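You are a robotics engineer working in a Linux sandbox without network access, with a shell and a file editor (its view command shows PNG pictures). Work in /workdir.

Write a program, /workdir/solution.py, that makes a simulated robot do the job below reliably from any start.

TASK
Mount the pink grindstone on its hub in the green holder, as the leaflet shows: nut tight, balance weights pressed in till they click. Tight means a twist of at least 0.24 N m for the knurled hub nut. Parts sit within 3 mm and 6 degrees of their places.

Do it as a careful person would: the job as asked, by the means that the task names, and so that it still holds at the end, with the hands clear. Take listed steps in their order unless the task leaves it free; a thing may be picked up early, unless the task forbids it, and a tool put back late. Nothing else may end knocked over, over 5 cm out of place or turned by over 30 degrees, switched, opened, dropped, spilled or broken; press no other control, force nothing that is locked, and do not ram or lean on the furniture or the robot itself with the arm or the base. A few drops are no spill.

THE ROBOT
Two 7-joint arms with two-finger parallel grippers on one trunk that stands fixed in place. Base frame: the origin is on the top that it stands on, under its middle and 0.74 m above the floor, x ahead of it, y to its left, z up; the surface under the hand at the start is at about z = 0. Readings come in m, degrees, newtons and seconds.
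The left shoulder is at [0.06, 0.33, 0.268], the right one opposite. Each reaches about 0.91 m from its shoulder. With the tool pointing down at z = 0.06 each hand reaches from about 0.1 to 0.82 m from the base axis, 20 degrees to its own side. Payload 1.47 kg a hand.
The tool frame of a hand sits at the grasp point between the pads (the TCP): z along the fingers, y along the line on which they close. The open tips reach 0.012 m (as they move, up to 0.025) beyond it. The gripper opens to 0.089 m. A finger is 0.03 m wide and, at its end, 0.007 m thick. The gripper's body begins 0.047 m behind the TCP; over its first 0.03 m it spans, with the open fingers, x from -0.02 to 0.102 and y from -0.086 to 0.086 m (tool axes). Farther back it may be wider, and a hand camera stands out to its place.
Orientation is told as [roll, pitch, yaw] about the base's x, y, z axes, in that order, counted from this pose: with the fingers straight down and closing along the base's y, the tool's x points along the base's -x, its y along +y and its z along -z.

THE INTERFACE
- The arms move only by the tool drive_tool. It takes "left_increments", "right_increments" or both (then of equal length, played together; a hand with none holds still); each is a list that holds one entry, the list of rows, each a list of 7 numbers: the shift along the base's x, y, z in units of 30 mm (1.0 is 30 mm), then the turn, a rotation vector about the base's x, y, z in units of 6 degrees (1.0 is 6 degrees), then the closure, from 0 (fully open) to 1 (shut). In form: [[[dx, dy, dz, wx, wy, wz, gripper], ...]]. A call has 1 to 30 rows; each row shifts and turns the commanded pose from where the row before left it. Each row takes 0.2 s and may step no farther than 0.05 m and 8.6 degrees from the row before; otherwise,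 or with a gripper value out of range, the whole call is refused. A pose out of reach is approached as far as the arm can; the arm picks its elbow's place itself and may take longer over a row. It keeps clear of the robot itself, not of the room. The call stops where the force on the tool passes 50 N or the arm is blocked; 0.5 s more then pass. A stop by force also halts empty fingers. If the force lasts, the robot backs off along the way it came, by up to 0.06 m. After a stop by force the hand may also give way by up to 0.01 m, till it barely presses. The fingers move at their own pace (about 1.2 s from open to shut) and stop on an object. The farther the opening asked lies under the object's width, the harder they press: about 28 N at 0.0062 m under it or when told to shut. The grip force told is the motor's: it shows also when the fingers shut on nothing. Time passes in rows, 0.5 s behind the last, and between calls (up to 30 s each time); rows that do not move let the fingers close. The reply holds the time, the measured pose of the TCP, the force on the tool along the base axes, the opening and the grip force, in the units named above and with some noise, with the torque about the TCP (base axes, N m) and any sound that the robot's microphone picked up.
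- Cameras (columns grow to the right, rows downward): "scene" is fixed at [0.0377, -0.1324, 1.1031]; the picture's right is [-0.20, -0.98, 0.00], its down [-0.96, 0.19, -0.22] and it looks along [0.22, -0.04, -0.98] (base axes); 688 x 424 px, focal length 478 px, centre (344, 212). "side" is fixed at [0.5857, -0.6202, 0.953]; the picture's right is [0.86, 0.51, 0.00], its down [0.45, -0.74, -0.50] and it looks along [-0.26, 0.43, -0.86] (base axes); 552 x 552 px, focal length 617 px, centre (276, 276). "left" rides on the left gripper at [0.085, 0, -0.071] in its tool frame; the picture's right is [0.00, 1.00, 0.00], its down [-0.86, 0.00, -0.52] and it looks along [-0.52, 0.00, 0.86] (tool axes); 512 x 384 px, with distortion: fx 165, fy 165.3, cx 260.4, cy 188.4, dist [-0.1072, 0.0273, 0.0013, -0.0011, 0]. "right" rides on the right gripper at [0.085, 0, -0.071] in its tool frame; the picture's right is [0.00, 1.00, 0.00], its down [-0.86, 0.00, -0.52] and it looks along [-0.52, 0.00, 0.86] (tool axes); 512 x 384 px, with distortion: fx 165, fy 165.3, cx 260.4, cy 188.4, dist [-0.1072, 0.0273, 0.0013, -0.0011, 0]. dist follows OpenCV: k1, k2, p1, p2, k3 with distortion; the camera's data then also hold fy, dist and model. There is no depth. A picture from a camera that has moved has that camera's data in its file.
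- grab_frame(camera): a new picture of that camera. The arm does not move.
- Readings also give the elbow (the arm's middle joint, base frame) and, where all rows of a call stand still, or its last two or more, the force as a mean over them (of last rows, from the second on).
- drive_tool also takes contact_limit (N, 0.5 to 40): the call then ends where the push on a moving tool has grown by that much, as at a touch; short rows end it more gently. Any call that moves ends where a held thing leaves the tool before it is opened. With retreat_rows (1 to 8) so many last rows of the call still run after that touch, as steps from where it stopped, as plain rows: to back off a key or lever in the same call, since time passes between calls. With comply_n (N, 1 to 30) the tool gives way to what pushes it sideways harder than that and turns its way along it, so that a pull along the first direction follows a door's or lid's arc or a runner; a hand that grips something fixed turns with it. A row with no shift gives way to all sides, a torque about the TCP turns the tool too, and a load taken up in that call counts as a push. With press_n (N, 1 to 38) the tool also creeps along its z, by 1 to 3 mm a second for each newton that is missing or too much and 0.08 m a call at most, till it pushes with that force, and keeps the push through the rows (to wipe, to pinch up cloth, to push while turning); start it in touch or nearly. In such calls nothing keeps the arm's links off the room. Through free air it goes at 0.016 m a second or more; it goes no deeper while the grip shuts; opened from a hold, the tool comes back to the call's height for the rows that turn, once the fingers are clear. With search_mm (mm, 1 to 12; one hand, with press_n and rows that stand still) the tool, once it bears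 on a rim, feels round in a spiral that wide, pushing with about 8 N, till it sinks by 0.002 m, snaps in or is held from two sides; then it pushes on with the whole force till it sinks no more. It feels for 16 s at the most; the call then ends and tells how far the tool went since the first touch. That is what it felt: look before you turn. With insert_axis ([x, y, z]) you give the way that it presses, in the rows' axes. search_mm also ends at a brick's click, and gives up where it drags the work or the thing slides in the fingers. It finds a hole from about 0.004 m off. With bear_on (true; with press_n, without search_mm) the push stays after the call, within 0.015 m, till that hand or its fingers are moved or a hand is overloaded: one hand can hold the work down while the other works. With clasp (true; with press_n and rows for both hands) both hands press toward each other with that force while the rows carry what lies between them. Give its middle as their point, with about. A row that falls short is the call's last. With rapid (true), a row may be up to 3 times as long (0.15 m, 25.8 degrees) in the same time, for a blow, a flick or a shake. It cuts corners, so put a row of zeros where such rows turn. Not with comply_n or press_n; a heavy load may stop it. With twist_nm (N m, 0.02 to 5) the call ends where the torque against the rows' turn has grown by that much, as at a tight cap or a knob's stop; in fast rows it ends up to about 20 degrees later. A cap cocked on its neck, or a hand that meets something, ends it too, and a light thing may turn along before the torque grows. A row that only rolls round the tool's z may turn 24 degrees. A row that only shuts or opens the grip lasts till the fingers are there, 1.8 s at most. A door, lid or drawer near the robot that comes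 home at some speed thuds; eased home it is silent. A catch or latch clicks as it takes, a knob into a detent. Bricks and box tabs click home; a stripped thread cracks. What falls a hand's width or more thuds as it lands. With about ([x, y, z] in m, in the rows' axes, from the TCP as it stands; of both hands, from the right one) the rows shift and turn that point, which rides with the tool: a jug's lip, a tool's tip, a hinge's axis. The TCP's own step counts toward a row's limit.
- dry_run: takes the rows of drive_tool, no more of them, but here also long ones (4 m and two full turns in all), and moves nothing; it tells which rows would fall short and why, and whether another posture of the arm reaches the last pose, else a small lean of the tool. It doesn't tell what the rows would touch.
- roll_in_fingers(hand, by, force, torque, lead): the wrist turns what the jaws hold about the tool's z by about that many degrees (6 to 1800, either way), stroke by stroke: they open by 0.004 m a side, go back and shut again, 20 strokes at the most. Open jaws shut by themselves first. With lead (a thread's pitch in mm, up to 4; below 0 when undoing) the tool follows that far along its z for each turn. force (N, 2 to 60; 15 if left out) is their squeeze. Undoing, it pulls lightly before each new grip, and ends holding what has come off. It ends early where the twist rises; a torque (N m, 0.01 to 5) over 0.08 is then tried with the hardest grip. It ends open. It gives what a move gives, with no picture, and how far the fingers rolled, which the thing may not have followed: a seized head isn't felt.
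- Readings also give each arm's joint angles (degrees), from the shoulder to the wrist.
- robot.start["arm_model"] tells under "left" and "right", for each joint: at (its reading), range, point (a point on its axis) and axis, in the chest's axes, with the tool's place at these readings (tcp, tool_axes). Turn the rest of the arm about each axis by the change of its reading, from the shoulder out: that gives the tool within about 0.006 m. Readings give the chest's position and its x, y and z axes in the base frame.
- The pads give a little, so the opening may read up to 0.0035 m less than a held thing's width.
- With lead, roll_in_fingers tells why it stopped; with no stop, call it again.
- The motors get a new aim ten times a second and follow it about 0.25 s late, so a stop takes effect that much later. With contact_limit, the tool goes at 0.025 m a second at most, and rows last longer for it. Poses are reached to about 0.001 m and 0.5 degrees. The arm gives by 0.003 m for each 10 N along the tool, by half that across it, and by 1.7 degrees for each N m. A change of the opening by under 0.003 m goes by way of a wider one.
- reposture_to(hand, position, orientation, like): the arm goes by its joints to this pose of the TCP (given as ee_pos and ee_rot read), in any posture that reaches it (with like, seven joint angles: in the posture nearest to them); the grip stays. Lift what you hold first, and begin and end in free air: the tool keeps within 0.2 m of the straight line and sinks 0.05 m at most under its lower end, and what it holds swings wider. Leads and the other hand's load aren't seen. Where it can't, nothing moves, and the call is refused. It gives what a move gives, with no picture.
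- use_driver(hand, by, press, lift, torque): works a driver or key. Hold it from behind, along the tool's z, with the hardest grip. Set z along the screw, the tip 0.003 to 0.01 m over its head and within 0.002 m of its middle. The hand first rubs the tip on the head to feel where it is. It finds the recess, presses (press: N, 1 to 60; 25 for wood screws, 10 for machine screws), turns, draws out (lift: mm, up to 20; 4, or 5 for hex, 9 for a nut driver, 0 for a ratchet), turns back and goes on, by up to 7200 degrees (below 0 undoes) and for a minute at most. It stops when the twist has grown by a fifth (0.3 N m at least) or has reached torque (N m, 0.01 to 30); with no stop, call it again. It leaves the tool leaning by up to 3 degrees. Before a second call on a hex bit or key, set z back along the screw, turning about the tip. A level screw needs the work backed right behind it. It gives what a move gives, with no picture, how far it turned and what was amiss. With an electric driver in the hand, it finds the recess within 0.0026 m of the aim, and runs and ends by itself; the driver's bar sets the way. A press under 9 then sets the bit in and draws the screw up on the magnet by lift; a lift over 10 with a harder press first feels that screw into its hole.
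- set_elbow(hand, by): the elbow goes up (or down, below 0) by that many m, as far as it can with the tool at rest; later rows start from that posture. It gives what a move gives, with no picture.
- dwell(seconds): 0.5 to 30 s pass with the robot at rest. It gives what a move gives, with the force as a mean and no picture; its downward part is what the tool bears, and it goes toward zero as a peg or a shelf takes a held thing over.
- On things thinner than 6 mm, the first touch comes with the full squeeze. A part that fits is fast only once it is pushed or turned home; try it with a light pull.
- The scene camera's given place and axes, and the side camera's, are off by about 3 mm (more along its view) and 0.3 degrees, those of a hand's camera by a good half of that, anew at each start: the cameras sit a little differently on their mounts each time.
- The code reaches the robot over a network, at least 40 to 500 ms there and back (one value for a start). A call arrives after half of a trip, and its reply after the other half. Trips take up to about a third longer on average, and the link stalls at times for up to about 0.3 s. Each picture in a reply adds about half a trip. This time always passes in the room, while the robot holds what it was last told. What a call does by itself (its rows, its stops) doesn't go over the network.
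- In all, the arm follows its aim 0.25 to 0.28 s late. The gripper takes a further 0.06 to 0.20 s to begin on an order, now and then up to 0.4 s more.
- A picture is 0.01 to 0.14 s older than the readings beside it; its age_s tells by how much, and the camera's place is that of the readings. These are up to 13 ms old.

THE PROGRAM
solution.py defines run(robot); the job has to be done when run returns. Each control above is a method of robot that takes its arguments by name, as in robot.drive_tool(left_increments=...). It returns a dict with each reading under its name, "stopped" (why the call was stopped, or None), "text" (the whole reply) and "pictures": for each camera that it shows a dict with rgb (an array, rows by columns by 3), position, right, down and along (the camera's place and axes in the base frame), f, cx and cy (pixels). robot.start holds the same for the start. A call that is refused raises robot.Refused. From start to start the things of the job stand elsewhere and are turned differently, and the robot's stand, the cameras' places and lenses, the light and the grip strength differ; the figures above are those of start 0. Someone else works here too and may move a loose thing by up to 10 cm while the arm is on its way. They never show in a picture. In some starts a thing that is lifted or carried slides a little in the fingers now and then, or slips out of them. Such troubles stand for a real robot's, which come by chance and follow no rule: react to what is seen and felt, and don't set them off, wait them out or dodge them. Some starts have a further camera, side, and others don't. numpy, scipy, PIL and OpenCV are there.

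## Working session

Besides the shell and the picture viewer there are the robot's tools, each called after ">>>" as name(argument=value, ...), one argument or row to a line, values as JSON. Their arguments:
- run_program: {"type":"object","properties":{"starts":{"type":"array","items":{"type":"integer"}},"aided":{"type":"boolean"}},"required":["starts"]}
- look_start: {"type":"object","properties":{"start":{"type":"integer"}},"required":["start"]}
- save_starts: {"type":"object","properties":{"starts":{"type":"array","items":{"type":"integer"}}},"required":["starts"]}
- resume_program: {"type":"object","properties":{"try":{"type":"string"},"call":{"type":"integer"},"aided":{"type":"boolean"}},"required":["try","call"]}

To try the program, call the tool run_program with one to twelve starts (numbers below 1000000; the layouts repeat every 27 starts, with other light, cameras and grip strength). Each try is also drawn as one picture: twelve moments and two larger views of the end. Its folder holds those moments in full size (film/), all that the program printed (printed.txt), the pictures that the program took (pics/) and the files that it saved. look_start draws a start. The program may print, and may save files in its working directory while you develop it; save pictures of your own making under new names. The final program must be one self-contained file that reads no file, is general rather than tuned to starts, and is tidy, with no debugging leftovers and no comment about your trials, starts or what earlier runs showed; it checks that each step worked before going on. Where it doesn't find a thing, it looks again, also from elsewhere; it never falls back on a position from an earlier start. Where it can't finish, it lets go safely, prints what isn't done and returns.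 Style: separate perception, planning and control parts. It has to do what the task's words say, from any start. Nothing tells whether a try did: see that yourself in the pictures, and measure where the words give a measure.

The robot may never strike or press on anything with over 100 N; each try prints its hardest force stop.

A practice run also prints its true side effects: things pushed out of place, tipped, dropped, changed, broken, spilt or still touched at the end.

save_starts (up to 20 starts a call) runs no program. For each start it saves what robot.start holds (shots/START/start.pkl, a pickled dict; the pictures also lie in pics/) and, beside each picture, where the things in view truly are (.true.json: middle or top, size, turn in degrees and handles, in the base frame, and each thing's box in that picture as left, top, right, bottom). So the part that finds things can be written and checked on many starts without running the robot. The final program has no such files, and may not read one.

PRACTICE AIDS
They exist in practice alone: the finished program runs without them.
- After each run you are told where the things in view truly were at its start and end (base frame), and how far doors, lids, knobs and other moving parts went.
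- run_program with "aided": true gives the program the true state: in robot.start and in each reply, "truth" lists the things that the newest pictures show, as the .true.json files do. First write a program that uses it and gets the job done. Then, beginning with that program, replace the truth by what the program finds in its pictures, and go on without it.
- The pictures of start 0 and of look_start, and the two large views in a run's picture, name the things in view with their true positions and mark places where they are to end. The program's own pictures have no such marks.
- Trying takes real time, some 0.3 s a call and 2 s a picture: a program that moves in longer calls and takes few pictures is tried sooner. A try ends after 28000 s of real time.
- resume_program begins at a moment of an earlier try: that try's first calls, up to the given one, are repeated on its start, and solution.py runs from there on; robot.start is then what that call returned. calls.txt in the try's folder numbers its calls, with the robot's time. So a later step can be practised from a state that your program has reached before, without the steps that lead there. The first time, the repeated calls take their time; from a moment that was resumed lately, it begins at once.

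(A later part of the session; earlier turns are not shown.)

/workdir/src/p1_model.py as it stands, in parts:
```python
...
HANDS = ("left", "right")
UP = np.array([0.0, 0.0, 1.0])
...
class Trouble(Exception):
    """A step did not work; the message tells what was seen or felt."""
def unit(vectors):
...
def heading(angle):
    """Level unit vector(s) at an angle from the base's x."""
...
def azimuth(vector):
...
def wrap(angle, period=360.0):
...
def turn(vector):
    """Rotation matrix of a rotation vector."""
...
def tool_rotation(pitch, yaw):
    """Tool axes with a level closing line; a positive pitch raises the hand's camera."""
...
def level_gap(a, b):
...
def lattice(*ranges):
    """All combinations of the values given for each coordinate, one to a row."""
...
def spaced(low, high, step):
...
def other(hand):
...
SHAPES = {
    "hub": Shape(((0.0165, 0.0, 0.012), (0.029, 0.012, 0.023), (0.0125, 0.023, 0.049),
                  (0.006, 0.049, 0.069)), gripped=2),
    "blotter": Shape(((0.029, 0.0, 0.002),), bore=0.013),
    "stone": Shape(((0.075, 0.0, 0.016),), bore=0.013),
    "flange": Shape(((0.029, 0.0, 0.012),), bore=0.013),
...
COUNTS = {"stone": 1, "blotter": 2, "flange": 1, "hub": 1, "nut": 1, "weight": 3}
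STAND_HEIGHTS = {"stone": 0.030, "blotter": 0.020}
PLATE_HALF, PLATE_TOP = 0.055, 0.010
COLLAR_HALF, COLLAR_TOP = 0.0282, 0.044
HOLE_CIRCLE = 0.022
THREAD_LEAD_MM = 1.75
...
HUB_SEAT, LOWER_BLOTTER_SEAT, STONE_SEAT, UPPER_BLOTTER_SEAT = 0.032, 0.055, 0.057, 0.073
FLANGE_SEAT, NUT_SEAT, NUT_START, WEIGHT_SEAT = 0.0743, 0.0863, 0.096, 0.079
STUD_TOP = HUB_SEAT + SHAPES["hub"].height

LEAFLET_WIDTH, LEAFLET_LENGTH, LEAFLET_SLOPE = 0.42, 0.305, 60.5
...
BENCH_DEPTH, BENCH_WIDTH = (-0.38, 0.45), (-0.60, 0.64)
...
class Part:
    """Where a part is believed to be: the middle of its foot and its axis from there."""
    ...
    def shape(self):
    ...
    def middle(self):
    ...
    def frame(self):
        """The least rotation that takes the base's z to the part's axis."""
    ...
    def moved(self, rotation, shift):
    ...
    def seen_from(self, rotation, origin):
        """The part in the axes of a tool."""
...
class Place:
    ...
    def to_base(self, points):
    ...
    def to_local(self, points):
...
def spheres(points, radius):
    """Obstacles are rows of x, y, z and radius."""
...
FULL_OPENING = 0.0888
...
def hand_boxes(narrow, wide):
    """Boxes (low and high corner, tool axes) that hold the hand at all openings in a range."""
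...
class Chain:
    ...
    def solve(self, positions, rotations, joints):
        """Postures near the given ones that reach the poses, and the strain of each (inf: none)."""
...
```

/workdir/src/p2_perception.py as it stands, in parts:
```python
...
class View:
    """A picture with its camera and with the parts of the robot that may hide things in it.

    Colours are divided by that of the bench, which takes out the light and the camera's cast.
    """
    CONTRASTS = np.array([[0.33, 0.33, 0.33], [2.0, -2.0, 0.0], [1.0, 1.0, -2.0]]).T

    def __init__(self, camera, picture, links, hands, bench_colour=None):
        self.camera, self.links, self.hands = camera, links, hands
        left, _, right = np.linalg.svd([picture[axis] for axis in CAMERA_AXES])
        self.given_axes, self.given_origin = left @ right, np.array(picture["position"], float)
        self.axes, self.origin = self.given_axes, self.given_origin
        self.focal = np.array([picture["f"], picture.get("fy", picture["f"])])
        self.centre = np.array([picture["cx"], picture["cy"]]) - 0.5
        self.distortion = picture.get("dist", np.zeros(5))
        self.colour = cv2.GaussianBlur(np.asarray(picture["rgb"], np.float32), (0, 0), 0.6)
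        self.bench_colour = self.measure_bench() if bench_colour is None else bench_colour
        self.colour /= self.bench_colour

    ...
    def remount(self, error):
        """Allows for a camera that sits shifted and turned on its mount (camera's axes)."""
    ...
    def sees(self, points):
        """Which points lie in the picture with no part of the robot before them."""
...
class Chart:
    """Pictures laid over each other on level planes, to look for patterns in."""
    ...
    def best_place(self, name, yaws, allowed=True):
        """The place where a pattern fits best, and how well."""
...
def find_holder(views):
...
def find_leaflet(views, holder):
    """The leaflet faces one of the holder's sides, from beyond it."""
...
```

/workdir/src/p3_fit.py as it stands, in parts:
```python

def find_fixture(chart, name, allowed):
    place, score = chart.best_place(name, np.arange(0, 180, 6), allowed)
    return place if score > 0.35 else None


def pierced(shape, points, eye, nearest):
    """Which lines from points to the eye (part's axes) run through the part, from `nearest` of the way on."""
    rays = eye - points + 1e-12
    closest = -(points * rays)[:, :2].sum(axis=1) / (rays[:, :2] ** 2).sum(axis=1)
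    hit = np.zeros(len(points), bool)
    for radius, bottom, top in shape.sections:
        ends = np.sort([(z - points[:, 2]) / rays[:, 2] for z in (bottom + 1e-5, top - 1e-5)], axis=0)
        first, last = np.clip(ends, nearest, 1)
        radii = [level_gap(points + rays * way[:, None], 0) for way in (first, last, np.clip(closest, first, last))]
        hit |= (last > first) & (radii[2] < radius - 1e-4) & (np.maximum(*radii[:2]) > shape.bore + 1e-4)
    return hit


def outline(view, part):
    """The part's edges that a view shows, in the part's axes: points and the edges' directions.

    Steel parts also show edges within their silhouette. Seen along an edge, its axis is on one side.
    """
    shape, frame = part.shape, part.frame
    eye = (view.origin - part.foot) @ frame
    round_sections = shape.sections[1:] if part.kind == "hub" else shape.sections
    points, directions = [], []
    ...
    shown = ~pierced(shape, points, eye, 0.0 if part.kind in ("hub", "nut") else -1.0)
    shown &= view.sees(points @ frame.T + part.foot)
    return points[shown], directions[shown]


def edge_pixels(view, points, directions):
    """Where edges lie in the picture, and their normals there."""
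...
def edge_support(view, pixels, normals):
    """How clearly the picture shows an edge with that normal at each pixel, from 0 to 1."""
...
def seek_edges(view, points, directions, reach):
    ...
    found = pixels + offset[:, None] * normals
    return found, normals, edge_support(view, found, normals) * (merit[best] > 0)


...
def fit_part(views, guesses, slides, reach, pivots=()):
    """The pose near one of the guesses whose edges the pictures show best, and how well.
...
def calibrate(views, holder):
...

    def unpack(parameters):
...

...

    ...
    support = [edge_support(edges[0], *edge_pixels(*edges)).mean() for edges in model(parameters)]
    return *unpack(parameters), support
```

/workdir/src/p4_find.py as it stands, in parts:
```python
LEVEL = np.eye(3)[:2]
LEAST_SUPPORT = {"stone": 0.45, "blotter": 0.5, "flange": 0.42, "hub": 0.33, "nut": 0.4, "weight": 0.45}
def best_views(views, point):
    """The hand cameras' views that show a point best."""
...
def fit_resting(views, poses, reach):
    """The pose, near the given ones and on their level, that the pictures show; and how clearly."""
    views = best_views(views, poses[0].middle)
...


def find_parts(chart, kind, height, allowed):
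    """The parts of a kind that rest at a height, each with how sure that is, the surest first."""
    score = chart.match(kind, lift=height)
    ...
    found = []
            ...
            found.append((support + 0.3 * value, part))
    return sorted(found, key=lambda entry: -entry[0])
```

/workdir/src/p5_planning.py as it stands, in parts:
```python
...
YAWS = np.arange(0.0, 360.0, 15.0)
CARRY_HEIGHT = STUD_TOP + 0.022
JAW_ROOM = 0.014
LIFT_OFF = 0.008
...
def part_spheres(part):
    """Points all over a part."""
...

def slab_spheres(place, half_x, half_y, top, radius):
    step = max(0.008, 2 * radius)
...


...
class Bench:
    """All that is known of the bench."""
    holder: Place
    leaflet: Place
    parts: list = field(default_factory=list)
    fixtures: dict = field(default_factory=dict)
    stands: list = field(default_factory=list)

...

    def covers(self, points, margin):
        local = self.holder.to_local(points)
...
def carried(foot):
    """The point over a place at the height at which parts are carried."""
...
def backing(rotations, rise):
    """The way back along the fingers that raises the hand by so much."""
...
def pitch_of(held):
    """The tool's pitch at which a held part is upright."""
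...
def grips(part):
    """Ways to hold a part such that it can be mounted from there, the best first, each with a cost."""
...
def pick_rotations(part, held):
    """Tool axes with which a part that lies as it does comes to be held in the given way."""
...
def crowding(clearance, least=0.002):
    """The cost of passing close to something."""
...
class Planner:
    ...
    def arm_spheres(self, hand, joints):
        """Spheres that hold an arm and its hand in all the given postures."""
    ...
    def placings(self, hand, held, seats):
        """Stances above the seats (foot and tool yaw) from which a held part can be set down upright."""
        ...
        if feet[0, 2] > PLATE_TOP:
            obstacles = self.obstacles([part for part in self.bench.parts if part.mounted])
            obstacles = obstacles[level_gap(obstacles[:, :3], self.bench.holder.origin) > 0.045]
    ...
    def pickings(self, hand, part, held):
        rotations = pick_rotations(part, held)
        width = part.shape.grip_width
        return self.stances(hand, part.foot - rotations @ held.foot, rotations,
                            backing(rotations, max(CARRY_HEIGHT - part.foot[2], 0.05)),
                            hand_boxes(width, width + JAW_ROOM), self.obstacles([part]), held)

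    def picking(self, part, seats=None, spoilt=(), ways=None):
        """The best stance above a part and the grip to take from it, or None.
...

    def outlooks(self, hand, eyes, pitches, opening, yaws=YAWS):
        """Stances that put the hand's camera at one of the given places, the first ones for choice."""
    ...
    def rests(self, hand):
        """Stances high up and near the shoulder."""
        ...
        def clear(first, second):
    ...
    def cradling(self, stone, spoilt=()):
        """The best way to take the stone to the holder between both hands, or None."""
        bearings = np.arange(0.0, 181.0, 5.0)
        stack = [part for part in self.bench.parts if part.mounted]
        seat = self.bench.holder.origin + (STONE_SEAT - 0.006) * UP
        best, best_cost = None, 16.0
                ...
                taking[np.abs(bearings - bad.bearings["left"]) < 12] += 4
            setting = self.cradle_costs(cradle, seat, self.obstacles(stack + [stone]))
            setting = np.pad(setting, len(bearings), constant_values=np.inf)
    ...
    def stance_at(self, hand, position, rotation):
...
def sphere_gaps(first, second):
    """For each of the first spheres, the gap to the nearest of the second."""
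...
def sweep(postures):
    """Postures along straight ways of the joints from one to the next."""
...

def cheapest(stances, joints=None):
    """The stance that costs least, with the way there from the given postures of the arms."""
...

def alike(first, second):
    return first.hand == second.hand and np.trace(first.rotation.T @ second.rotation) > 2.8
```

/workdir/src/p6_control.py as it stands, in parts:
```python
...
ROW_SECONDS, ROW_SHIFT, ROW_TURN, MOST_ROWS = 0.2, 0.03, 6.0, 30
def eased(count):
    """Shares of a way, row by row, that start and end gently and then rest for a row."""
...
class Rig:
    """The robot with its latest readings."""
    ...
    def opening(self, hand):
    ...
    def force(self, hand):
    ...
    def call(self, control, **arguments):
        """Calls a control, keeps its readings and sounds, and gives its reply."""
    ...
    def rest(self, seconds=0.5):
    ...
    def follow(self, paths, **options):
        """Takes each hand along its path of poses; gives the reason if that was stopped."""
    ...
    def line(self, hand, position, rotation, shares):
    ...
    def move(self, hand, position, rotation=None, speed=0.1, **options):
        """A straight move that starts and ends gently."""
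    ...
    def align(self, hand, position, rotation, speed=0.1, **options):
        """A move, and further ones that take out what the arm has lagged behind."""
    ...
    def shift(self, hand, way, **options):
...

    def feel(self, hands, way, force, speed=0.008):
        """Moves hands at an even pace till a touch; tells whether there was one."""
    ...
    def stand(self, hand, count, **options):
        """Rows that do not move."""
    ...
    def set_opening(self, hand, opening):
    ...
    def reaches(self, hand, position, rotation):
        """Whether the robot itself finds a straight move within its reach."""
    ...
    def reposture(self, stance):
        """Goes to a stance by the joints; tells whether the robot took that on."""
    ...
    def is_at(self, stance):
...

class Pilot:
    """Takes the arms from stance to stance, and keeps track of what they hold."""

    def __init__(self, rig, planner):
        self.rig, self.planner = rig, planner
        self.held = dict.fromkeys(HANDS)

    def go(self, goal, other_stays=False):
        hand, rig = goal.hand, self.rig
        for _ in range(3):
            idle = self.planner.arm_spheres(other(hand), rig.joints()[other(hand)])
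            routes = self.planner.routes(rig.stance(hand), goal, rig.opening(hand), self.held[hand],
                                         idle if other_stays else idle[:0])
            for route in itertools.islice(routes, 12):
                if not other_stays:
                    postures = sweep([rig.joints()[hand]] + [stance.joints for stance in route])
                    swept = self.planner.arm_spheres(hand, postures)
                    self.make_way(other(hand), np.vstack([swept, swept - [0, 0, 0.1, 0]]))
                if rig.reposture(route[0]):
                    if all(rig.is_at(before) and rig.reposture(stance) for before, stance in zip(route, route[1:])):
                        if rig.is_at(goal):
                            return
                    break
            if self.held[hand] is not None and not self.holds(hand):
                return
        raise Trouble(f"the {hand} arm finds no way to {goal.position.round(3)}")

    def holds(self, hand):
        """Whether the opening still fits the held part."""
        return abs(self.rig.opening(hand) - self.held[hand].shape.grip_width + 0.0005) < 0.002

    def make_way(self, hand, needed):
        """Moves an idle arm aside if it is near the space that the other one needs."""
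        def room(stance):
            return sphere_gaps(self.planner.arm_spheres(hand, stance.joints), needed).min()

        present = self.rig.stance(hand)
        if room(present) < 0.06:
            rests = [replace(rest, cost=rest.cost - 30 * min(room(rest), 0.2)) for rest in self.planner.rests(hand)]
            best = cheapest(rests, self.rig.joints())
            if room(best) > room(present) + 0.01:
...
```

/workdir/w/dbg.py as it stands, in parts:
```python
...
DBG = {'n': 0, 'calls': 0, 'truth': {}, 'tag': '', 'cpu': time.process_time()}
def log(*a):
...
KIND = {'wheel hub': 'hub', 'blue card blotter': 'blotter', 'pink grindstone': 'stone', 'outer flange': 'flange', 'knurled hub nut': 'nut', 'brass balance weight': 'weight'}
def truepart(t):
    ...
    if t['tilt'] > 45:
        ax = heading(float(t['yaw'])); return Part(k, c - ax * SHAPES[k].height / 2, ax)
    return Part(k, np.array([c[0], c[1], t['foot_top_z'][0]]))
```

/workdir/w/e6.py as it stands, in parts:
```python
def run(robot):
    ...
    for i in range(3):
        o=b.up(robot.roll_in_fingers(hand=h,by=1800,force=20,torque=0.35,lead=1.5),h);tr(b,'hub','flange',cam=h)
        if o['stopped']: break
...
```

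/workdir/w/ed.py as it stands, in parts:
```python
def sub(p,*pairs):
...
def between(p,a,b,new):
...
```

```bash
cd /workdir/w; python3 - <<'E'
from ed import *
# ---------- perception
between('src/p3_fit.py','def find_fixture','def pierced','')
sub('src/p2_perception.py','''        self.camera, self.links, self.hands = camera, links, hands
''','''        self.camera, self.links, self.hands = camera, links, hands
        self.screens = []
''','''"""A picture with its camera and with the parts of the robot that may hide things in it.''','''"""A picture with its camera, and with the robot's links and the parts that may hide things in it.''')
sub('src/p3_fit.py','''    shown &= view.sees(points @ frame.T + part.foot)
''','''    shown &= in_sight(view, points @ frame.T + part.foot, part.kind)
''','''def outline(view, part):
    """The part's edges that a view shows, in the part's axes: points and the edges' directions.

    Steel parts also show edges within their silhouette. Seen along an edge, its axis is on one side.
    """
''','''def in_sight(view, points, kind):
    """Which points of a part are hidden neither by the robot nor by parts of another kind."""
    seen = view.sees(points)
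    for part in view.screens:
        if part.kind != kind:
            local = (np.vstack([points, view.origin]) - part.foot) @ part.frame
            seen &= ~pierced(part.shape, local[:-1], local[-1], 0.0)
    return seen


def outline(view, part):
    """The part's edges that a view shows, in the part's axes: points and the edges' directions.

    Only steel parts show clear edges within their silhouette.
    """
''','''    return *unpack(parameters), support''','''    if np.median(support) < 0.5:
        raise Trouble("the holder's edges do not fit the pictures")
    return unpack(parameters)''')
open('/workdir/src/p4_find.py','a').write('''

def find_fixtures(bench, views):
    chart = Chart(views, *bench.bounds(), 0.003)
    allowed, any_yaw = bench.covers(chart.points, 0.06), np.arange(0.0, 180.0, 6.0)
    yaws = {"crate": bench.holder.yaw + np.array([0, 90]), "block": any_yaw, "board": any_yaw}
    found = {name: chart.best_place(name, yaws[name], allowed) for name in yaws}
    return {name: place for name, (place, score) in found.items() if score > 0.3}


def find_loose_parts(bench, views, low, high):
    """The parts that the views show within a rectangle, as many as are still to be mounted."""
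    chart = Chart(views, low, high, 0.002)
    allowed, parts = bench.open_at(chart.points), []
    for kind in COUNTS:
        wanted = len(parts) + bench.unmounted(kind)
        found = [entry for height, level in bench.levels(kind, chart.points) if wanted > len(parts)
                 for entry in find_parts(chart, kind, height, allowed & level)]
        for _, part in sorted(found, key=lambda entry: -entry[0]):
            if len(parts) < wanted and all(level_gap(part.middle, known.middle) > 0.011 for known in parts):
                parts.append(part)
                allowed &= level_gap(chart.points, part.middle) > min(part.shape.radius + 0.004, 0.045)
    return parts


def fit_held(views, part, rotation):
    """The pose of a part between the fingers of a tool with these axes; it slides mainly along them."""
    across, closing, along = rotation.T
    tilts = [turn(angle * closing) for angle in (0, -6, 6, -12, 12, -20, 20)]
    guesses = [part.moved(tilt, part.middle - tilt @ part.middle) for tilt in tilts]
    return fit_part(views, guesses, [along, 0.15 * closing, 0.3 * across], 0.008, [closing])


def fit_stacked(views, kind, origin, heights):
    """The pose of a part that is on or near the holder's axis, with its foot at one of the heights."""
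    guesses = [Part(kind, origin + height * UP) for height in heights]
    return fit_part(views, guesses, np.eye(3), 0.008, LEVEL)


def find_holes(views, flange):
    """The middles of the flange's three holes, and how clearly they show."""
    angles, around = np.arange(0.0, 120.0, 0.5), heading(np.arange(0.0, 360.0, 20.0))
    middles = flange.foot + flange.shape.height * UP + HOLE_CIRCLE * heading(angles[:, None] + [0, 120, 240])
    points = middles[:, :, None] + np.vstack([0.003 * around, 0.0038 * around])
    directions = np.broadcast_to(np.cross(UP, np.tile(around, (2, 1))), points.shape).reshape(-1, 3)
    points, total, count = points.reshape(-1, 3), 0.0, 1.0
    for view in views:
        seen = in_sight(view, points, "flange").reshape(len(angles), -1)
        total += (seen * edge_support(view, *edge_pixels(view, points, directions)).reshape(seen.shape)).sum(axis=1)
        count += seen.sum(axis=1)
    support = ndimage.gaussian_filter1d(total / count, 3, mode="wrap")
    return middles[support.argmax()], support.max() - np.median(support)
''')
sub('src/p4_find.py','''each with how sure that is, the surest first."""''','''each after a measure of how sure that is."""''','''    return sorted(found, key=lambda entry: -entry[0])
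''','''    return found
''')
# ---------- planning
sub('src/p5_planning.py','''    def covers(self''','''    def stack(self, kind=None):
        return [part for part in self.parts if part.mounted and kind in (None, part.kind)]

    def unmounted(self, kind):
        return COUNTS[kind] - len(self.stack(kind))

    def note(self, found):
        """Takes in newly seen loose parts; one too many of a kind replaces the nearest that was not seen."""
        self.parts = [part for part in self.parts if part.mounted or not any(
            new.kind == part.kind and level_gap(new.middle, part.middle) < 0.012 for new in found)]
        unseen = self.loose()
        self.parts += found
        for kind in COUNTS:
            news = [new.middle for new in found if new.kind == kind]
            while len(self.loose(kind)) > self.unmounted(kind):
                self.parts.remove(min((part for part in self.loose(kind) if part in unseen),
                                      key=lambda part: level_gap(np.array(news), part.middle).min()))
        for part in found:
            if abs(part.foot[2] - STAND_HEIGHTS.get(part.kind, np.inf)) < 0.002:
                self.stands.append(stand_spheres(part))

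    def bounds(self):
        corners = self.holder.to_base(lattice(BENCH_DEPTH, BENCH_WIDTH, [0.0]))
        return corners.min(axis=0), corners.max(axis=0)

    def open_at(self, points):
        """Where neither the leaflet nor the robot takes up the bench."""
        local = self.leaflet.to_local(points)
        free = self.covers(points, 0.02) & ((local[..., 0] < 0) | (np.abs(local[..., 1]) > LEAFLET_WIDTH / 2 + 0.01))
        for post in self.posts:
            free &= level_gap(points, post) > 0.068
        return free

    def levels(self, kind, points):
        """The heights at which a loose part may rest, each with where that is."""
        aside = level_gap(points, self.holder.origin)
        yield 0.0, np.abs(self.holder.to_local(points)[..., :2]).max(axis=-1) > PLATE_HALF
        if kind in STAND_HEIGHTS:
            yield STAND_HEIGHTS[kind], aside > PLATE_HALF
        if self.stack("stone"):
            yield UPPER_BLOTTER_SEAT, (aside > SHAPES["flange"].radius + 0.004) & (aside < SHAPES["stone"].radius)

    def covers(self''','''    leaflet: Place
''','''    leaflet: Place
    posts: list
''','''def slab_spheres''','''def stand_spheres(part):
    """The rest or the peg that a part lies on."""
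    around = 0.026 * heading(YAWS) if part.kind == "stone" else 0.008 * heading(YAWS[::3])
    return spheres(part.foot + np.vstack([around - 0.008 * UP, 0.3 * around]), 0.008)


def slab_spheres''','self.obstacles([part for part in self.bench.parts if part.mounted])','self.obstacles(self.bench.stack())',
'        stack = [part for part in self.bench.parts if part.mounted]\n','','self.obstacles(stack + [stone])','self.obstacles(self.bench.stack() + [stone])',
'''        rotations = pick_rotations(part, held)
        width = part.shape.grip_width
''','''        rotations, width = pick_rotations(part, held), part.shape.grip_width
        threaded = level_gap(part.foot, self.bench.holder.origin) < 0.03
''','''hand_boxes(width, width + JAW_ROOM), self.obstacles([part]), held)''','''hand_boxes(width, width + JAW_ROOM), self.obstacles([part] + threaded * self.bench.stack()),
                            None if threaded else held)''',
'''    def outlooks(self''','''    def swing(self, stance, centre, angle, opening):
        """The easier of the two turns by an angle about the vertical through a centre, or None."""
        boxes, obstacles = hand_boxes(opening, opening + JAW_ROOM), self.obstacles(self.bench.stack())
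        obstacles, costs = obstacles[level_gap(obstacles[:, :3], centre) > 0.045], {}
        for whole in (angle, -angle):
            joints, costs[whole] = stance.joints[None], 0.0
            for rotation in turn(np.outer(np.linspace(0, whole, 8), UP))[:, None]:
                pose = centre + rotation @ (stance.position - centre), rotation @ stance.rotation
                joints, strain = self.chains[stance.hand].solve(*pose, joints)
                room = self.clearance(stance.hand, *pose, joints, boxes, obstacles)
                costs[whole] = max(costs[whole], (strain + crowding(room))[0])
        best = min(costs, key=costs.get)
        return best if costs[best] < 6 else None

    def free_spots(self, part):
        """Places on the bench with room all round, from where a part is easy to take again."""
        spots = self.bench.holder.to_base(lattice(spaced(-0.16, 0.08, 0.02), spaced(-0.3, 0.3, 0.02), [0.0]))
        obstacles = self.obstacles([part])
        room = sphere_gaps(spheres(spots, 0.0), obstacles[obstacles[:, 2] < 0.25] * [1, 1, 0, 1])
        way = level_gap(spots, self.bench.holder.origin)
        merit = np.minimum(room, 0.09) - 0.1 * way - (way < 0.15)
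        return spots[np.argsort(-merit)[:3]]

    def outlooks(self''')
# ---------- control
between('src/p6_control.py','class Pilot:',None,'''class Pilot:
    """Takes the arms from stance to stance, and keeps track of what they hold."""

    def __init__(self, rig, planner):
        self.rig, self.planner = rig, planner
        self.held = dict.fromkeys(HANDS)

    def reach(self, goal, other_stays=False):
        """Goes to a stance; tells whether the hand got there."""
        hand, rig = goal.hand, self.rig
        for _ in range(2):
            idle = self.planner.arm_spheres(other(hand), rig.joints()[other(hand)])
            routes = self.planner.routes(rig.stance(hand), goal, rig.opening(hand), self.held[hand],
                                         idle if other_stays else idle[:0])
            for route in itertools.islice(routes, 8):
                if not other_stays:
                    postures = sweep([rig.joints()[hand]] + [stance.joints for stance in route])
                    swept = self.planner.arm_spheres(hand, postures)
                    self.make_way(other(hand), np.vstack([swept, swept - [0, 0, 0.1, 0]]))
                if rig.reposture(route[0]):
                    if all(rig.is_at(before) and rig.reposture(stance) for before, stance in zip(route, route[1:])):
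                        if rig.is_at(goal):
                            return True
                    break
        return False

    def reach_any(self, stances, other_stays=False):
        """Goes to the cheapest of the stances that can be reached; gives it, or None."""
        ranked = by_cost(stances, self.rig.joints())
        return next((stance for stance in ranked[:5] if self.reach(stance, other_stays)), None)

    def holds(self, hand):
        """Whether the opening still fits the held part."""
        return abs(self.rig.opening(hand) - self.held[hand].shape.grip_width + 0.0003) < 0.0018

    def make_way(self, hand, needed):
        """Moves an idle arm aside if it is near the space that the other one needs."""
        def room(stance):
            return min(sphere_gaps(self.planner.arm_spheres(hand, stance.joints), needed).min(), 0.12)

        present = room(self.rig.stance(hand))
        if present < 0.05:
            self.reach_any([replace(rest, cost=rest.cost - 30 * room(rest)) for rest in self.planner.rests(hand)
                            if room(rest) > present + 0.01], other_stays=True)
''')
between('src/p5_planning.py','def cheapest','def alike','''def cheapest(stances):
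    return min(stances, key=lambda stance: stance.cost)


def by_cost(stances, joints):
    """The stances in order of cost, with the way there from the given postures of the arms."""
    return sorted(stances, key=lambda stance: stance.cost + np.abs(stance.joints - joints[stance.hand]).max() / 300)


''')
sub('src/p6_control.py','''    def feel(self''','''    def move_both(self, ways, speed, **options):
        """Shifts both hands together, each by its own way."""
        shares = eased(int(max(map(np.linalg.norm, ways.values())) / (speed * ROW_SECONDS)) + 2)
        return self.follow({hand: self.line(hand, self.position(hand) + ways[hand], None, np.append(shares, 1.0))
                            for hand in HANDS}, **options)

    def carry(self, centre, way, twist, speed, **options):
        """Moves both hands as one body that shifts by a way and turns about a centre."""
        shares = eased(int(max(np.linalg.norm(way) / (speed * ROW_SECONDS), np.linalg.norm(twist) / 2.5)) + 2)
        turns, centres = turn(np.outer(shares, twist)), centre + np.outer(shares, way)
        return self.follow({hand: (centres + turns @ (self.position(hand) - centre), turns @ self.rotation(hand))
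                            for hand in HANDS}, **options)

    def feel(self''')
E
cat > ../src/p7_scout.py <<'E'


# ======================================================================================
# The job
# ======================================================================================

def find_bench(rig):
    """The holder and the leaflet, with the views that showed them."""
    cameras = list(rig.robot.start["pictures"])
    views = [rig.view(camera, picture) for camera, picture in rig.robot.start["pictures"].items()]
    for _ in range(4):
        holder = find_holder(views)
        leaflet = holder and find_leaflet(views, holder)
        if leaflet:
            holder.yaw = leaflet.yaw + wrap(holder.yaw - leaflet.yaw, 90)
            return Bench(holder, leaflet, [np.zeros(3)] + [chain.shoulder for chain in rig.chains.values()]), views
        for hand in HANDS:
            homeward = unit((rig.chains[hand].shoulder - rig.position(hand)) * [1, 1, 0])
            rig.shift(hand, 0.05 * homeward + 0.02 * UP, contact_limit=8)
        views += rig.look(*cameras)
    raise Trouble("no picture shows the holder and the leaflet")


class Scout:
    """Takes the cameras to where they show what is needed, and keeps the knowledge of the bench fresh."""

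    def __init__(self, pilot):
        self.pilot, self.rig, self.planner, self.bench = pilot, pilot.rig, pilot.planner, pilot.planner.bench

    def look(self, *cameras):
        views = self.rig.look(*cameras)
        for view in views:
            view.screens = list(self.bench.parts)
        return views

    def look_from(self, eyes, hands=HANDS, pitches=(5, 20), yaws=YAWS):
        """A view from one of the given places, if a hand gets to any."""
        stance = self.pilot.reach_any([stance for hand in hands for stance in self.planner.outlooks(
            hand, eyes, pitches, self.rig.opening(hand), yaws)])
        return self.look(stance.hand) if stance else []

    def look_over(self, hand, depth, side):
        """A view from high over a place in the holder's axes, or from nearer to the holder."""
        places = [[depth * (2 * share - 1), side * share, 0.27] for share in (1.0, 0.85, 0.7, 0.5)]
        return self.look_from(self.bench.holder.to_base(places), [hand])

    def survey(self, views):
        """Calibrates the hands' cameras on the holder and finds everything on the bench."""
        bench = self.bench
        unknown = lattice(spaced(*BENCH_DEPTH, 0.04), spaced(*BENCH_WIDTH, 0.04), [0.055])
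        bench.stands = [spheres(bench.holder.to_base(unknown + np.outer(unknown[:, 0] > 0.2, 0.045 * UP)), 0.02)]
        for hand, sides in SURVEY_SIDES.items():
            for side in sides:
                views += self.look_over(hand, -0.04, side)
            views += self.circle_holder(hand)
        bench.holder, self.rig.mount_errors = calibrate(views, bench.holder)
        for view in views:
            view.remount(self.rig.mount_errors.get(view.camera, np.zeros(6)))
        bench.leaflet = find_leaflet(views, bench.holder) or bench.leaflet
        bench.fixtures = find_fixtures(bench, views)
        bench.note(find_loose_parts(bench, views, *bench.bounds()))
        if any(len(bench.loose(kind)) < count for kind, count in COUNTS.items()):
            self.search_bench()
        del bench.stands[0]

    def circle_holder(self, hand):
        """Close views of the holder from four sides, in turn along the fingers and from straight above."""
        rotations, views = tool_rotation(0.0, YAWS), []
        wrists = np.copysign(1, self.rig.joints()[hand][6]) * np.array([135, 45, -45, -135])
        for wrist, aside in zip(wrists, (0.06, 0.0, 0.06, 0.0)):
            stances = self.planner.stances(
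                hand, self.bench.holder.origin + 0.105 * UP - aside * rotations[:, :, 0], rotations, np.zeros(3),
                hand_boxes(FULL_OPENING, FULL_OPENING), self.planner.obstacles(), least=0.012)
            if self.pilot.reach_any([replace(stance, cost=abs(stance.joints[6] - wrist)) for stance in stances]):
                views += self.look(hand)
        return views

    def search_bench(self):
        views = [view for hand, sides in SURVEY_SIDES.items() for side in (1.1 * sides[0], 0.6 * sides[1])
                 for depth in (-0.14, 0.08) for view in self.look_over(hand, depth, side)]
        self.bench.note(find_loose_parts(self.bench, views, *self.bench.bounds()))

    def search_near(self, point):
        """Looks afresh, from three sides, at the bench around a point."""
        point, inward, views = point * [1, 1, 0], self.bench.holder.origin - point * [1, 1, 0], []
        for offset in 0.085 * heading(self.bench.holder.yaw + np.array([70.0, 180.0, 290.0])):
            views += self.look_from([point + offset + share * inward + 0.24 * UP for share in (0.0, 0.25, 0.5)])
        self.bench.note(find_loose_parts(self.bench, views, point - 0.18, point + 0.18))

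    def lose(self, part):
        """Forgets a part that is not where it was thought to be, and looks for it."""
        if part in self.bench.parts:
            self.bench.parts.remove(part)
        self.search_near(part.middle)

    def loose(self, kind):
        """The loose parts of a kind; at least one."""
        if not self.bench.loose(kind):
            self.search_bench()
        if not self.bench.loose(kind):
            raise Trouble(f"no loose {kind} is to be seen in a pose from which it can be mounted")
        return self.bench.loose(kind)

    @staticmethod
    def confirm(part, views):
        """Whether the views show a part where it is thought to be; if so, its place is made more exact."""
        seen, support = fit_resting(views, [part], 0.004)
        if support < LEAST_SUPPORT[part.kind]:
            return False
        part.foot, part.axis = seen.foot, seen.axis
        return True

    def strayed(self, views, point):
        """The loose parts near a point that the views should show plainly, but do not."""
        def plain(part):
            points = part_spheres(part)[::5, :3]
            return any(in_sight(view, points, part.kind).all() for view in best_views(views, part.middle))

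        return [part for part in self.bench.loose() if level_gap(part.middle, point) < 0.2 and plain(part)
                and fit_resting(views, [part], 0.004)[1] < 0.8 * LEAST_SUPPORT[part.kind]]

    def circle_stack(self, hand, count):
        """Close views of the stack from several sides."""
        views, first = [], azimuth(self.rig.rotation(hand)[:, 0])
        for bearing in first + np.arange(count) * 120.0:
            eyes = [self.bench.holder.origin + 0.05 * heading(bearing + swerve) + 0.225 * UP for swerve in (0, 35, -35)]
            views += self.look_from(eyes, [hand], (0,), bearing + np.array([180.0, 150.0, 210.0]))
        return views
E
cat > ../src/p8_job.py <<'E'


SURVEY_SIDES = {"left": (0.38, 0.2), "right": (-0.33, -0.17)}
ATTEMPTS = 6
NUT_TORQUE = 0.31


class Slipped(Trouble):
    """A part has left the fingers."""


class Handler:
    """Takes up, carries and sets down parts with one hand."""

    def __init__(self, scout):
        self.scout, self.pilot, self.rig = scout, scout.pilot, scout.rig
        self.planner, self.bench = scout.planner, scout.bench

    def in_hand(self, hand):
        return self.pilot.held[hand].moved(self.rig.rotation(hand), self.rig.position(hand))

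    def fetch(self, kind, seats, choice=None):
        """Takes up a loose part of a kind so that it can go to one of the seats; gives the hand."""
        spoilt = []
        for attempt in range(2 * ATTEMPTS):
            parts = [choice] if choice in self.bench.parts else self.scout.loose(kind)
            plans = [(part, *plan) for part in parts if (plan := self.planner.picking(part, seats, spoilt))]
            if not plans:
                raise Trouble(f"no hand has room to take the {kind} at {parts[0].middle.round(3)} to its place")
            part, stance, held = min(plans, key=lambda plan: plan[1].cost - 10 * plan[0].lying)
            self.rig.set_opening(stance.hand, part.shape.grip_width + JAW_ROOM)
            if not self.pilot.reach(stance):
                spoilt.append(stance)
                continue
            views = self.scout.look(stance.hand)
            if not self.scout.confirm(part, views):
                self.scout.lose(part)
            elif attempt == 0 and (strays := self.scout.strayed(views, part.middle)):
                self.scout.search_near(strays[0].middle)
            elif self.grasp(part, stance, held):
                return stance.hand
            else:
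                spoilt.append(stance)
        raise Trouble(f"the {kind} could not be taken up")

    def grasp(self, part, stance, held):
        """Goes down to a part, grips it and comes back up; tells whether it is in the hand."""
        rig, hand, rotation = self.rig, stance.hand, stance.rotation
        aloft = backing(rotation, part.shape.height * part.axis[2] * 0.5 + 0.018)
        if not rig.reaches(hand, part.foot - rotation @ held.foot, rotation):
            return False
        rig.move(hand, part.foot - rotation @ held.foot + aloft, rotation)
        if self.scout.confirm(part, self.scout.look(hand)):
            position = part.foot - rotation @ held.foot
            touched = (rig.align(hand, position + 0.8 * aloft, rotation)
                       or rig.align(hand, position, rotation, speed=0.025, contact_limit=5))
            if not touched or np.linalg.norm(rig.position(hand) - position) < 0.002:
                rig.set_opening(hand, part.shape.grip_width - 0.003 if part.kind == "blotter" else 0.0)
                self.pilot.held[hand] = replace(held, foot=part.seen_from(*rig.pose(hand)[::-1]).foot * [1, 0, 1])
                if self.pilot.holds(hand):
                    self.bench.parts.remove(part)
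                    rig.shift(hand, LIFT_OFF * UP, speed=0.02)
                    rig.move(hand, stance.position, rotation)
                    return True
                self.pilot.held[hand] = None
                rig.set_opening(hand, part.shape.grip_width + JAW_ROOM)
        rig.move(hand, stance.position, rotation)
        return False

    def check_grip(self, hand):
        """Measures how the part sits between the fingers."""
        if not self.pilot.holds(hand):
            raise Slipped(f"the {self.pilot.held[hand].kind} slipped out of the {hand} hand")
        part, support = fit_held(self.scout.look(hand), self.in_hand(hand), self.rig.rotation(hand))
        if support > 0.3:
            self.pilot.held[hand] = part.seen_from(*self.rig.pose(hand)[::-1])

    def bring(self, hand, seats, entry):
        """Takes the held part, upright, to just over the height at which it enters a seat; gives that seat."""
        options = seats(self.pilot.held[hand])
        stance = self.pilot.reach_any(self.planner.placings(hand, self.pilot.held[hand], options))
        if not stance:
            raise Trouble(f"the {hand} arm finds no way to the place of the {self.pilot.held[hand].kind}")
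        seat = min((foot for foot, _ in options), key=lambda foot: level_gap(foot, self.in_hand(hand).foot))
        for clearance in (0.012, 0.004):
            self.check_grip(hand)
            held = self.pilot.held[hand]
            rotation = tool_rotation(pitch_of(held), azimuth(stance.rotation[:, 1]) - 90)
            position = seat * [1, 1, 0] + (entry + clearance) * UP - rotation @ held.foot
            self.rig.align(hand, position, rotation, speed=0.025, contact_limit=6)
        return seat

    def rise(self, hand, seat):
        """How far the held part is over its seat."""
        return self.in_hand(hand).foot[2] - seat[2]

    def lower(self, hand, seat, force):
        """Lowers the held part till it bears on something."""
        self.rig.feel([hand], -(self.rise(hand, seat) + 0.004) * UP, force)

    def feel_in(self, hand, seat, force):
        """Lowers the held part; if it bears on a rim, feels round for the way in."""
        self.lower(hand, seat, force)
        if self.rise(hand, seat) > 0.003 and self.pilot.holds(hand):
            self.rig.stand(hand, 3, press_n=force, search_mm=3, insert_axis=[0, 0, -1])

    def release(self, hand):
        """Lets go and rises clear; gives the part as it was last held."""
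        part, rig = self.in_hand(hand), self.rig
        rig.set_opening(hand, part.shape.grip_width + (0.008 if part.kind == "weight" else JAW_ROOM))
        self.pilot.held[hand] = None
        self.withdraw(hand)
        return part

    def withdraw(self, hand):
        rig = self.rig
        rig.shift(hand, backing(rig.rotation(hand), 0.015), speed=0.03)
        rig.shift(hand, max(CARRY_HEIGHT + 0.03 - rig.position(hand)[2], 0.005) * UP)

    def set_aside(self, part):
        """Moves a loose part to a free spot on the bench."""
        spots = self.planner.free_spots(part)

        def seats(_):
            return list(itertools.product(spots, YAWS[::2]))

        hand = self.fetch(part.kind, seats, part)
        self.lower(hand, self.bring(hand, seats, 0.0), 3)
        self.bench.parts.append(self.release(hand))


class StoneBearer:
    """Takes the stone from its rest to the hub between both hands."""

    def __init__(self, scout):
        self.scout, self.pilot, self.rig = scout, scout.pilot, scout.rig
        self.planner, self.bench = scout.planner, scout.bench
        self.cradle, self.stone = None, None

    def inward(self, hand):
        return unit(self.rig.rotation(hand)[:, 2] * [1, 1, 0])

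    def go_to(self, foot, gap, speed, **options):
        ways = {hand: self.cradle.pose(hand, foot, gap)[0] - self.rig.position(hand) for hand in HANDS}
        return self.rig.move_both(ways, speed, **options)

    def squeeze(self):
        """Brings the hands' push on the stone's rim to what its hold needs; tells whether that was reached."""
        wanted = 7.0 if self.cradle.touch < 0 else 18.0
        for _ in range(7):
            lacks = {hand: wanted + self.rig.force(hand) @ self.inward(hand) for hand in HANDS}
            if abs(np.mean(list(lacks.values()))) < 2:
                return True
            self.rig.move_both({hand: min(lacks[hand] / 4500, 0.002) * self.inward(hand) for hand in HANDS}, 0.01)
        return False

    def take(self, stone, cradle):
        """Lifts the stone; tells whether it came up."""
        rig, self.cradle = self.rig, cradle
        for hand in HANDS:
            rig.set_opening(hand, cradle.opening)
            stance = self.planner.stance_at(hand, *cradle.pose(hand, carried(stone.foot), cradle.free_gap))
            if not self.pilot.reach(stance, other_stays=hand == HANDS[1]):
                return False
        if not self.scout.confirm(stone, self.scout.look(*HANDS)):
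            self.scout.lose(stone)
            return False
        if not all(rig.reaches(hand, *cradle.pose(hand, stone.foot, 0.0)) for hand in HANDS):
            return False
        self.go_to(stone.foot + 0.045 * UP, cradle.free_gap, 0.08)
        if self.scout.confirm(stone, self.scout.look(*HANDS)):
            touched = any(self.go_to(stone.foot, gap, 0.02, contact_limit=6) for gap in (cradle.free_gap, 0.002))
            if not touched and self.squeeze():
                self.bench.parts.remove(stone)
                self.stone = stone
                self.bear(stone.foot + 0.012 * UP, 0.015)
                self.squeeze()
                self.bear(carried(stone.foot), 0.05)
                return True
            self.go_to(stone.foot + (rig.position("left") - cradle.pose("left", stone.foot, 0)[0]) * UP,
                       cradle.free_gap, 0.02)
        self.go_to(carried(stone.foot), cradle.free_gap, 0.05)
        return False

    def bear(self, foot, speed, swing=0.0):
        """Carries the stone, level, to a place."""
        twist = swing * UP + np.degrees(np.cross(self.stone.axis, UP))
        if self.rig.carry(self.stone.foot, foot - self.stone.foot, twist, speed):
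            raise Slipped("the arms were stopped while they carried the stone")
        self.stone = Part("stone", foot)

    def check_hold(self):
        """Measures how the stone lies between the hands."""
        guesses = [self.stone.moved(np.eye(3), -sunk * UP) for sunk in (0.0, 0.003, 0.006)]
        stone, support = fit_part(self.scout.look(*HANDS), guesses, np.eye(3), 0.005, LEVEL)
        if support < LEAST_SUPPORT["stone"]:
            raise Slipped("the stone is no longer between the hands")
        self.stone = stone

    def put_on(self):
        """Sets the lifted stone on the hub."""
        origin = self.bench.holder.origin
        self.check_hold()
        self.bear(carried(origin), 0.06, self.cradle.swing)
        self.squeeze()
        for height in (STUD_TOP + 0.006, SPIGOT_TOP + 0.006, SPIGOT_TOP + 0.003):
            self.check_hold()
            self.bear(origin + height * UP, 0.02)
        self.rig.feel(HANDS, (STONE_SEAT - 0.003 - self.stone.foot[2]) * UP, 8)

    def let_go(self):
        rig = self.rig
        rig.move_both({hand: -(self.cradle.free_gap + 0.004) * self.inward(hand) for hand in HANDS}, 0.01)
        rig.move_both({hand: max(CARRY_HEIGHT + 0.01 - rig.position(hand)[2], 0.005) * UP for hand in HANDS}, 0.06)
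        stone, self.stone = self.stone, None
        return stone


class Job:
    """The steps of the leaflet. Each one looks or feels whether it worked, and tries again if not."""

    def __init__(self, scout):
        self.scout, self.pilot, self.rig = scout, scout.pilot, scout.rig
        self.planner, self.bench = scout.planner, scout.bench
        self.handler, self.bearer = Handler(scout), StoneBearer(scout)
        self.failed_cradles, self.empty_holes = [], []

    def on_axis(self, height):
        return lambda _: [(self.bench.holder.origin + height * UP, yaw) for yaw in YAWS]

    def in_holes(self, held):
        """The fingers stay on the weight's outer side."""
        return [(hole * [1, 1, 0] + WEIGHT_SEAT * UP, azimuth(hole - self.bench.holder.origin) + 180 * (held.middle[0] < 0))
                for hole in self.empty_holes]

    def persist(self, step):
        """Repeats a step till it tells that it worked."""
        for _ in range(ATTEMPTS):
            try:
                if step():
                    return
            except Slipped as slip:
                print(f"{slip}; looking for it")
                for part in self.empty_hands():
                    self.scout.lose(part)
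        raise Trouble(f"it failed {ATTEMPTS} times")

    def empty_hands(self):
        """Lets go of everything; gives the parts as they were last held."""
        parts = [self.handler.release(hand) for hand in HANDS if self.pilot.held[hand]]
        return parts + [self.bearer.let_go()] if self.bearer.stone else parts

    def inspect(self, hand, kind, seat):
        """Whether a part that was just let go sits at its height on the holder's axis."""
        origin = self.bench.holder.origin
        part, support = fit_stacked(self.scout.circle_stack(hand, 2), kind, origin, spaced(seat, seat + 0.027, 0.003))
        if support < 0.8 * LEAST_SUPPORT[kind]:
            self.scout.lose(part)
            return False
        if np.linalg.norm(part.foot - origin - seat * UP) < 0.0025 and part.axis[2] > np.cos(np.radians(5)):
            part = Part(kind, part.foot * [1, 1, 0] + seat * UP, mounted=True)
        self.bench.parts.append(part)
        return part.mounted

    def mount_hub(self):
        """The square foot is turned on the socket's rim till it drops in."""
        rig, handler, seats = self.rig, self.handler, self.on_axis(HUB_SEAT)
        hand = handler.fetch("hub", seats)
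        seat = handler.bring(hand, seats, COLLAR_TOP)
        handler.lower(hand, seat, 5)
        angle = self.planner.swing(rig.stance(hand), seat, 100.0, rig.opening(hand))
        if handler.rise(hand, seat) > 0.005 and angle:
            turns = turn(np.outer(np.linspace(0, angle, MOST_ROWS + 1)[1:], UP))
            rig.follow({hand: (seat + turns @ (rig.position(hand) - seat), turns @ rig.rotation(hand))},
                       press_n=6, insert_axis=[0, 0, -1], twist_nm=0.15)
            rig.stand(hand, 10, press_n=6, insert_axis=[0, 0, -1])
        handler.release(hand)
        return self.inspect(hand, "hub", HUB_SEAT)

    def mount_ring(self, kind, height):
        handler, seats = self.handler, self.on_axis(height)
        hand = handler.fetch(kind, seats)
        seat = handler.bring(hand, seats, SPIGOT_TOP)
        if kind == "blotter":
            handler.lower(hand, seat, 3)
        else:
            handler.feel_in(hand, seat, 6)
        handler.release(hand)
        return self.inspect(hand, kind, height)

    def clear_round_holder(self):
        """Moves away the loose parts that the mounted stone would put out of reach."""
        origin, stone = self.bench.holder.origin, SHAPES["stone"]
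        for part in self.bench.loose():
            if part.kind != "stone" and level_gap(part.middle, origin) < stone.radius + part.shape.radius + 0.015:
                self.handler.set_aside(part)

    def mount_stone(self):
        self.clear_round_holder()
        stone = self.scout.loose("stone")[0]
        cradle = self.planner.cradling(stone, self.failed_cradles)
        if cradle is None:
            others = [part for part in self.bench.loose() if part is not stone]
            self.handler.set_aside(min(others, key=lambda part: level_gap(part.middle, stone.middle)))
            return False
        if not self.bearer.take(stone, cradle):
            self.failed_cradles.append(cradle)
            return False
        self.bearer.put_on()
        self.bearer.let_go()
        return self.inspect("right", "stone", STONE_SEAT)

    def start_nut(self):
        handler, seats = self.handler, self.on_axis(NUT_START)
        hand = handler.fetch("nut", seats)
        handler.feel_in(hand, handler.bring(hand, seats, STUD_TOP), 5)
        handler.release(hand)
        return self.inspect(hand, "nut", NUT_START)

    def tighten_nut(self):
        rig, nut = self.rig, self.bench.stack("nut")[0]
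        held, _ = next(grips(nut))
        stances = [replace(stance, cost=stance.cost + abs(stance.joints[6]) / 200) for hand in HANDS
                   for stance in self.planner.placings(hand, held, self.on_axis(NUT_SEAT)(held))]
        stance = self.pilot.reach_any(stances)
        if not stance:
            raise Trouble("no hand gets over the nut")
        hand = stance.hand
        rig.set_opening(hand, nut.shape.grip_width + JAW_ROOM)
        position = self.bench.holder.origin + nut.foot * UP - stance.rotation @ held.foot
        rig.align(hand, position, stance.rotation, speed=0.025, contact_limit=5)
        for _ in range(6):
            reply = rig.call("roll_in_fingers", hand=hand, by=1800, force=20, torque=NUT_TORQUE, lead=THREAD_LEAD_MM)
            if reply["stopped"]:
                break
        tight = "rose to the torque" in (reply["stopped"] or "")
        rig.asked_opening[hand] = rig.opening(hand)
        self.handler.withdraw(hand)
        self.bench.parts.remove(nut)
        return self.inspect(hand, "nut", NUT_SEAT) and tight

    def find_holes(self):
        hand = min(HANDS, key=lambda hand: level_gap(self.rig.position(hand), self.bench.holder.origin))
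        holes, clearness = find_holes(self.scout.circle_stack(hand, 3), self.bench.stack("flange")[0])
        self.empty_holes = list(holes)
        return clearness > 0.1

    def mount_weight(self):
        rig, handler = self.rig, self.handler
        hand = handler.fetch("weight", self.in_holes)
        seat = handler.bring(hand, self.in_holes, NUT_SEAT)
        rig.sounds.clear()
        handler.feel_in(hand, seat, 10)
        handler.release(hand)
        weight = Part("weight", seat, mounted=True)
        if not self.scout.confirm(replace(weight), self.scout.circle_stack(hand, 2)):
            self.scout.lose(weight)
            return False
        print("SNAP", rig.sounds)
        self.bench.parts.append(weight)
        self.empty_holes = [hole for hole in self.empty_holes if level_gap(hole, seat) > 0.005]
        return True

    def steps(self):
        return [("put the hub in the holder", self.mount_hub),
                ("put on the first blotter", lambda: self.mount_ring("blotter", LOWER_BLOTTER_SEAT)),
                ("put on the stone", self.mount_stone),
                ("put on the second blotter", lambda: self.mount_ring("blotter", UPPER_BLOTTER_SEAT)),
                ("put on the outer flange", lambda: self.mount_ring("flange", FLANGE_SEAT)),
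                ("set the nut on the stud", self.start_nut),
                ("tighten the nut", self.tighten_nut),
                ("find the flange's holes", self.find_holes),
                *[(f"press in the {which} weight", self.mount_weight) for which in ("first", "second", "third")]]


def run(robot):
    rig = Rig(robot)
    bench, views = find_bench(rig)
    scout = Scout(Pilot(rig, Planner(rig.chains, bench)))
    scout.survey(views)
    job = Job(scout)
    steps = job.steps()
    try:
        while steps:
            job.persist(steps[0][1])
            print("done:", steps.pop(0)[0])
    except Trouble as trouble:
        print(f"Stopped: {trouble}. Not done: {'; '.join(name for name, _ in steps)}.")
E
python3 - <<'E'
from ed import *
sub('src/p1_model.py','STUD_TOP = HUB_SEAT + SHAPES["hub"].height','SPIGOT_TOP, STUD_TOP = (HUB_SEAT + section[2] for section in SHAPES["hub"].sections[2:])')
E
sed -i "s/ax = heading(float(t\['yaw'\]))/ax = heading(float(t['yaw']) - 90)/" dbg.py
cat > trace.py <<'E'

def _tr(kind, near):
    T = [t for t in DBG['truth'] or [] if KIND.get(t['name']) == kind]
    if not T: return ''
    t = min(T, key=lambda t: np.linalg.norm(t['centre'] - near))
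    return f"ERR {((near - t['centre']) * 1000).round(1)} tilt {t['tilt']} yaw {t['yaw']}"
def _ps(p): return f"{p.kind} {(p.foot * 1000).round(1)} ax {np.degrees(p.axis[:2]).round(1)}"
def _wrapfit(name):
    f = globals()[name]
    def _w(*a, **k):
        r = f(*a, **k)
        who = traceback.extract_stack()[-2].name
        if who not in ('find_parts', 'fit_resting', 'fit_held', 'fit_stacked') and not (who in ('strayed', '<listcomp>') and r[1] > 0.8 * LEAST_SUPPORT[r[0].kind]):
            log('   FIT', who, _ps(r[0]), 's%.2f' % r[1], _tr(r[0].kind, r[0].middle))
        return r
    globals()[name] = _w
for _n in ('fit_resting', 'fit_held', 'fit_stacked', 'fit_part'): _wrapfit(_n)
def _show(x):
    if isinstance(x, Part): return _ps(x)
    if isinstance(x, Stance): return f"{x.hand} {(x.position * 1000).round()} yaw {wrap(azimuth(x.rotation[:, 1]) - 90):.0f} pitch {np.degrees(np.arctan2(x.rotation[2, 0], -x.rotation[2, 2])):.0f} c{x.cost:.1f}"
    if isinstance(x, (list, tuple)): return '[' + '; '.join(map(_show, x)) + ']'
    if isinstance(x, View): return 'v%d' % x.id
    if isinstance(x, (float, np.floating)): return '%.4f' % x
    return str(x) if isinstance(x, (str, int, bool, np.bool_, np.ndarray, Cradle, type(None))) else '.'
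def _wrapm(cls, name, before=True):
    f = getattr(cls, name) if cls else globals()[name]
    def _w(*a, **k):
        if before: log('>>', name, _show(a[1:]))
        r = f(*a, **k)
        if r is not None: log('<<', name, _show(r))
        return r
    setattr(cls, name, _w) if cls else globals().__setitem__(name, _w)
for _c, _ns in ((Handler, 'grasp set_aside release'), (Scout, 'search_near search_bench'), (Bench, 'note'), (StoneBearer, 'take'), (Job, 'inspect')):
    for _n in _ns.split(): _wrapm(_c, _n)
for _c, _ns in ((Handler, 'rise'), (None, 'find_holes')):
    for _n in _ns.split(): _wrapm(_c, _n, False)
_cal = calibrate
def calibrate(views, holder):
    r = _cal(views, holder); log('CALIB', r)
    pickle.dump(dict(holder=(r[0].origin, r[0].yaw), errors=r[1]), open('calib.pkl', 'wb'))
    return r
_cg = Handler.check_grip
def _w(self, hand):
    h = self.pilot.held[hand]; _cg(self, hand); g = self.pilot.held[hand]
    log('   HELD', h.kind, 'moved', ((g.middle - h.middle) * 1000).round(1), 'pitch %.1f -> %.1f' % (pitch_of(h), pitch_of(g)), 'before:', _tr(h.kind, h.moved(self.rig.rotation(hand), self.rig.position(hand)).middle))
Handler.check_grip = _w
def print(*a):
    log('##', *a)
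    if not str(a[0]).lower().startswith('done'): builtins.print(*a)
E
cd ..; w/build.sh w/dbg.py w/trace.py; python3 -m pyflakes solution.py 2>&1 | head
```

```text
2087 solution.py
python3.13: No module named pyflakes
```

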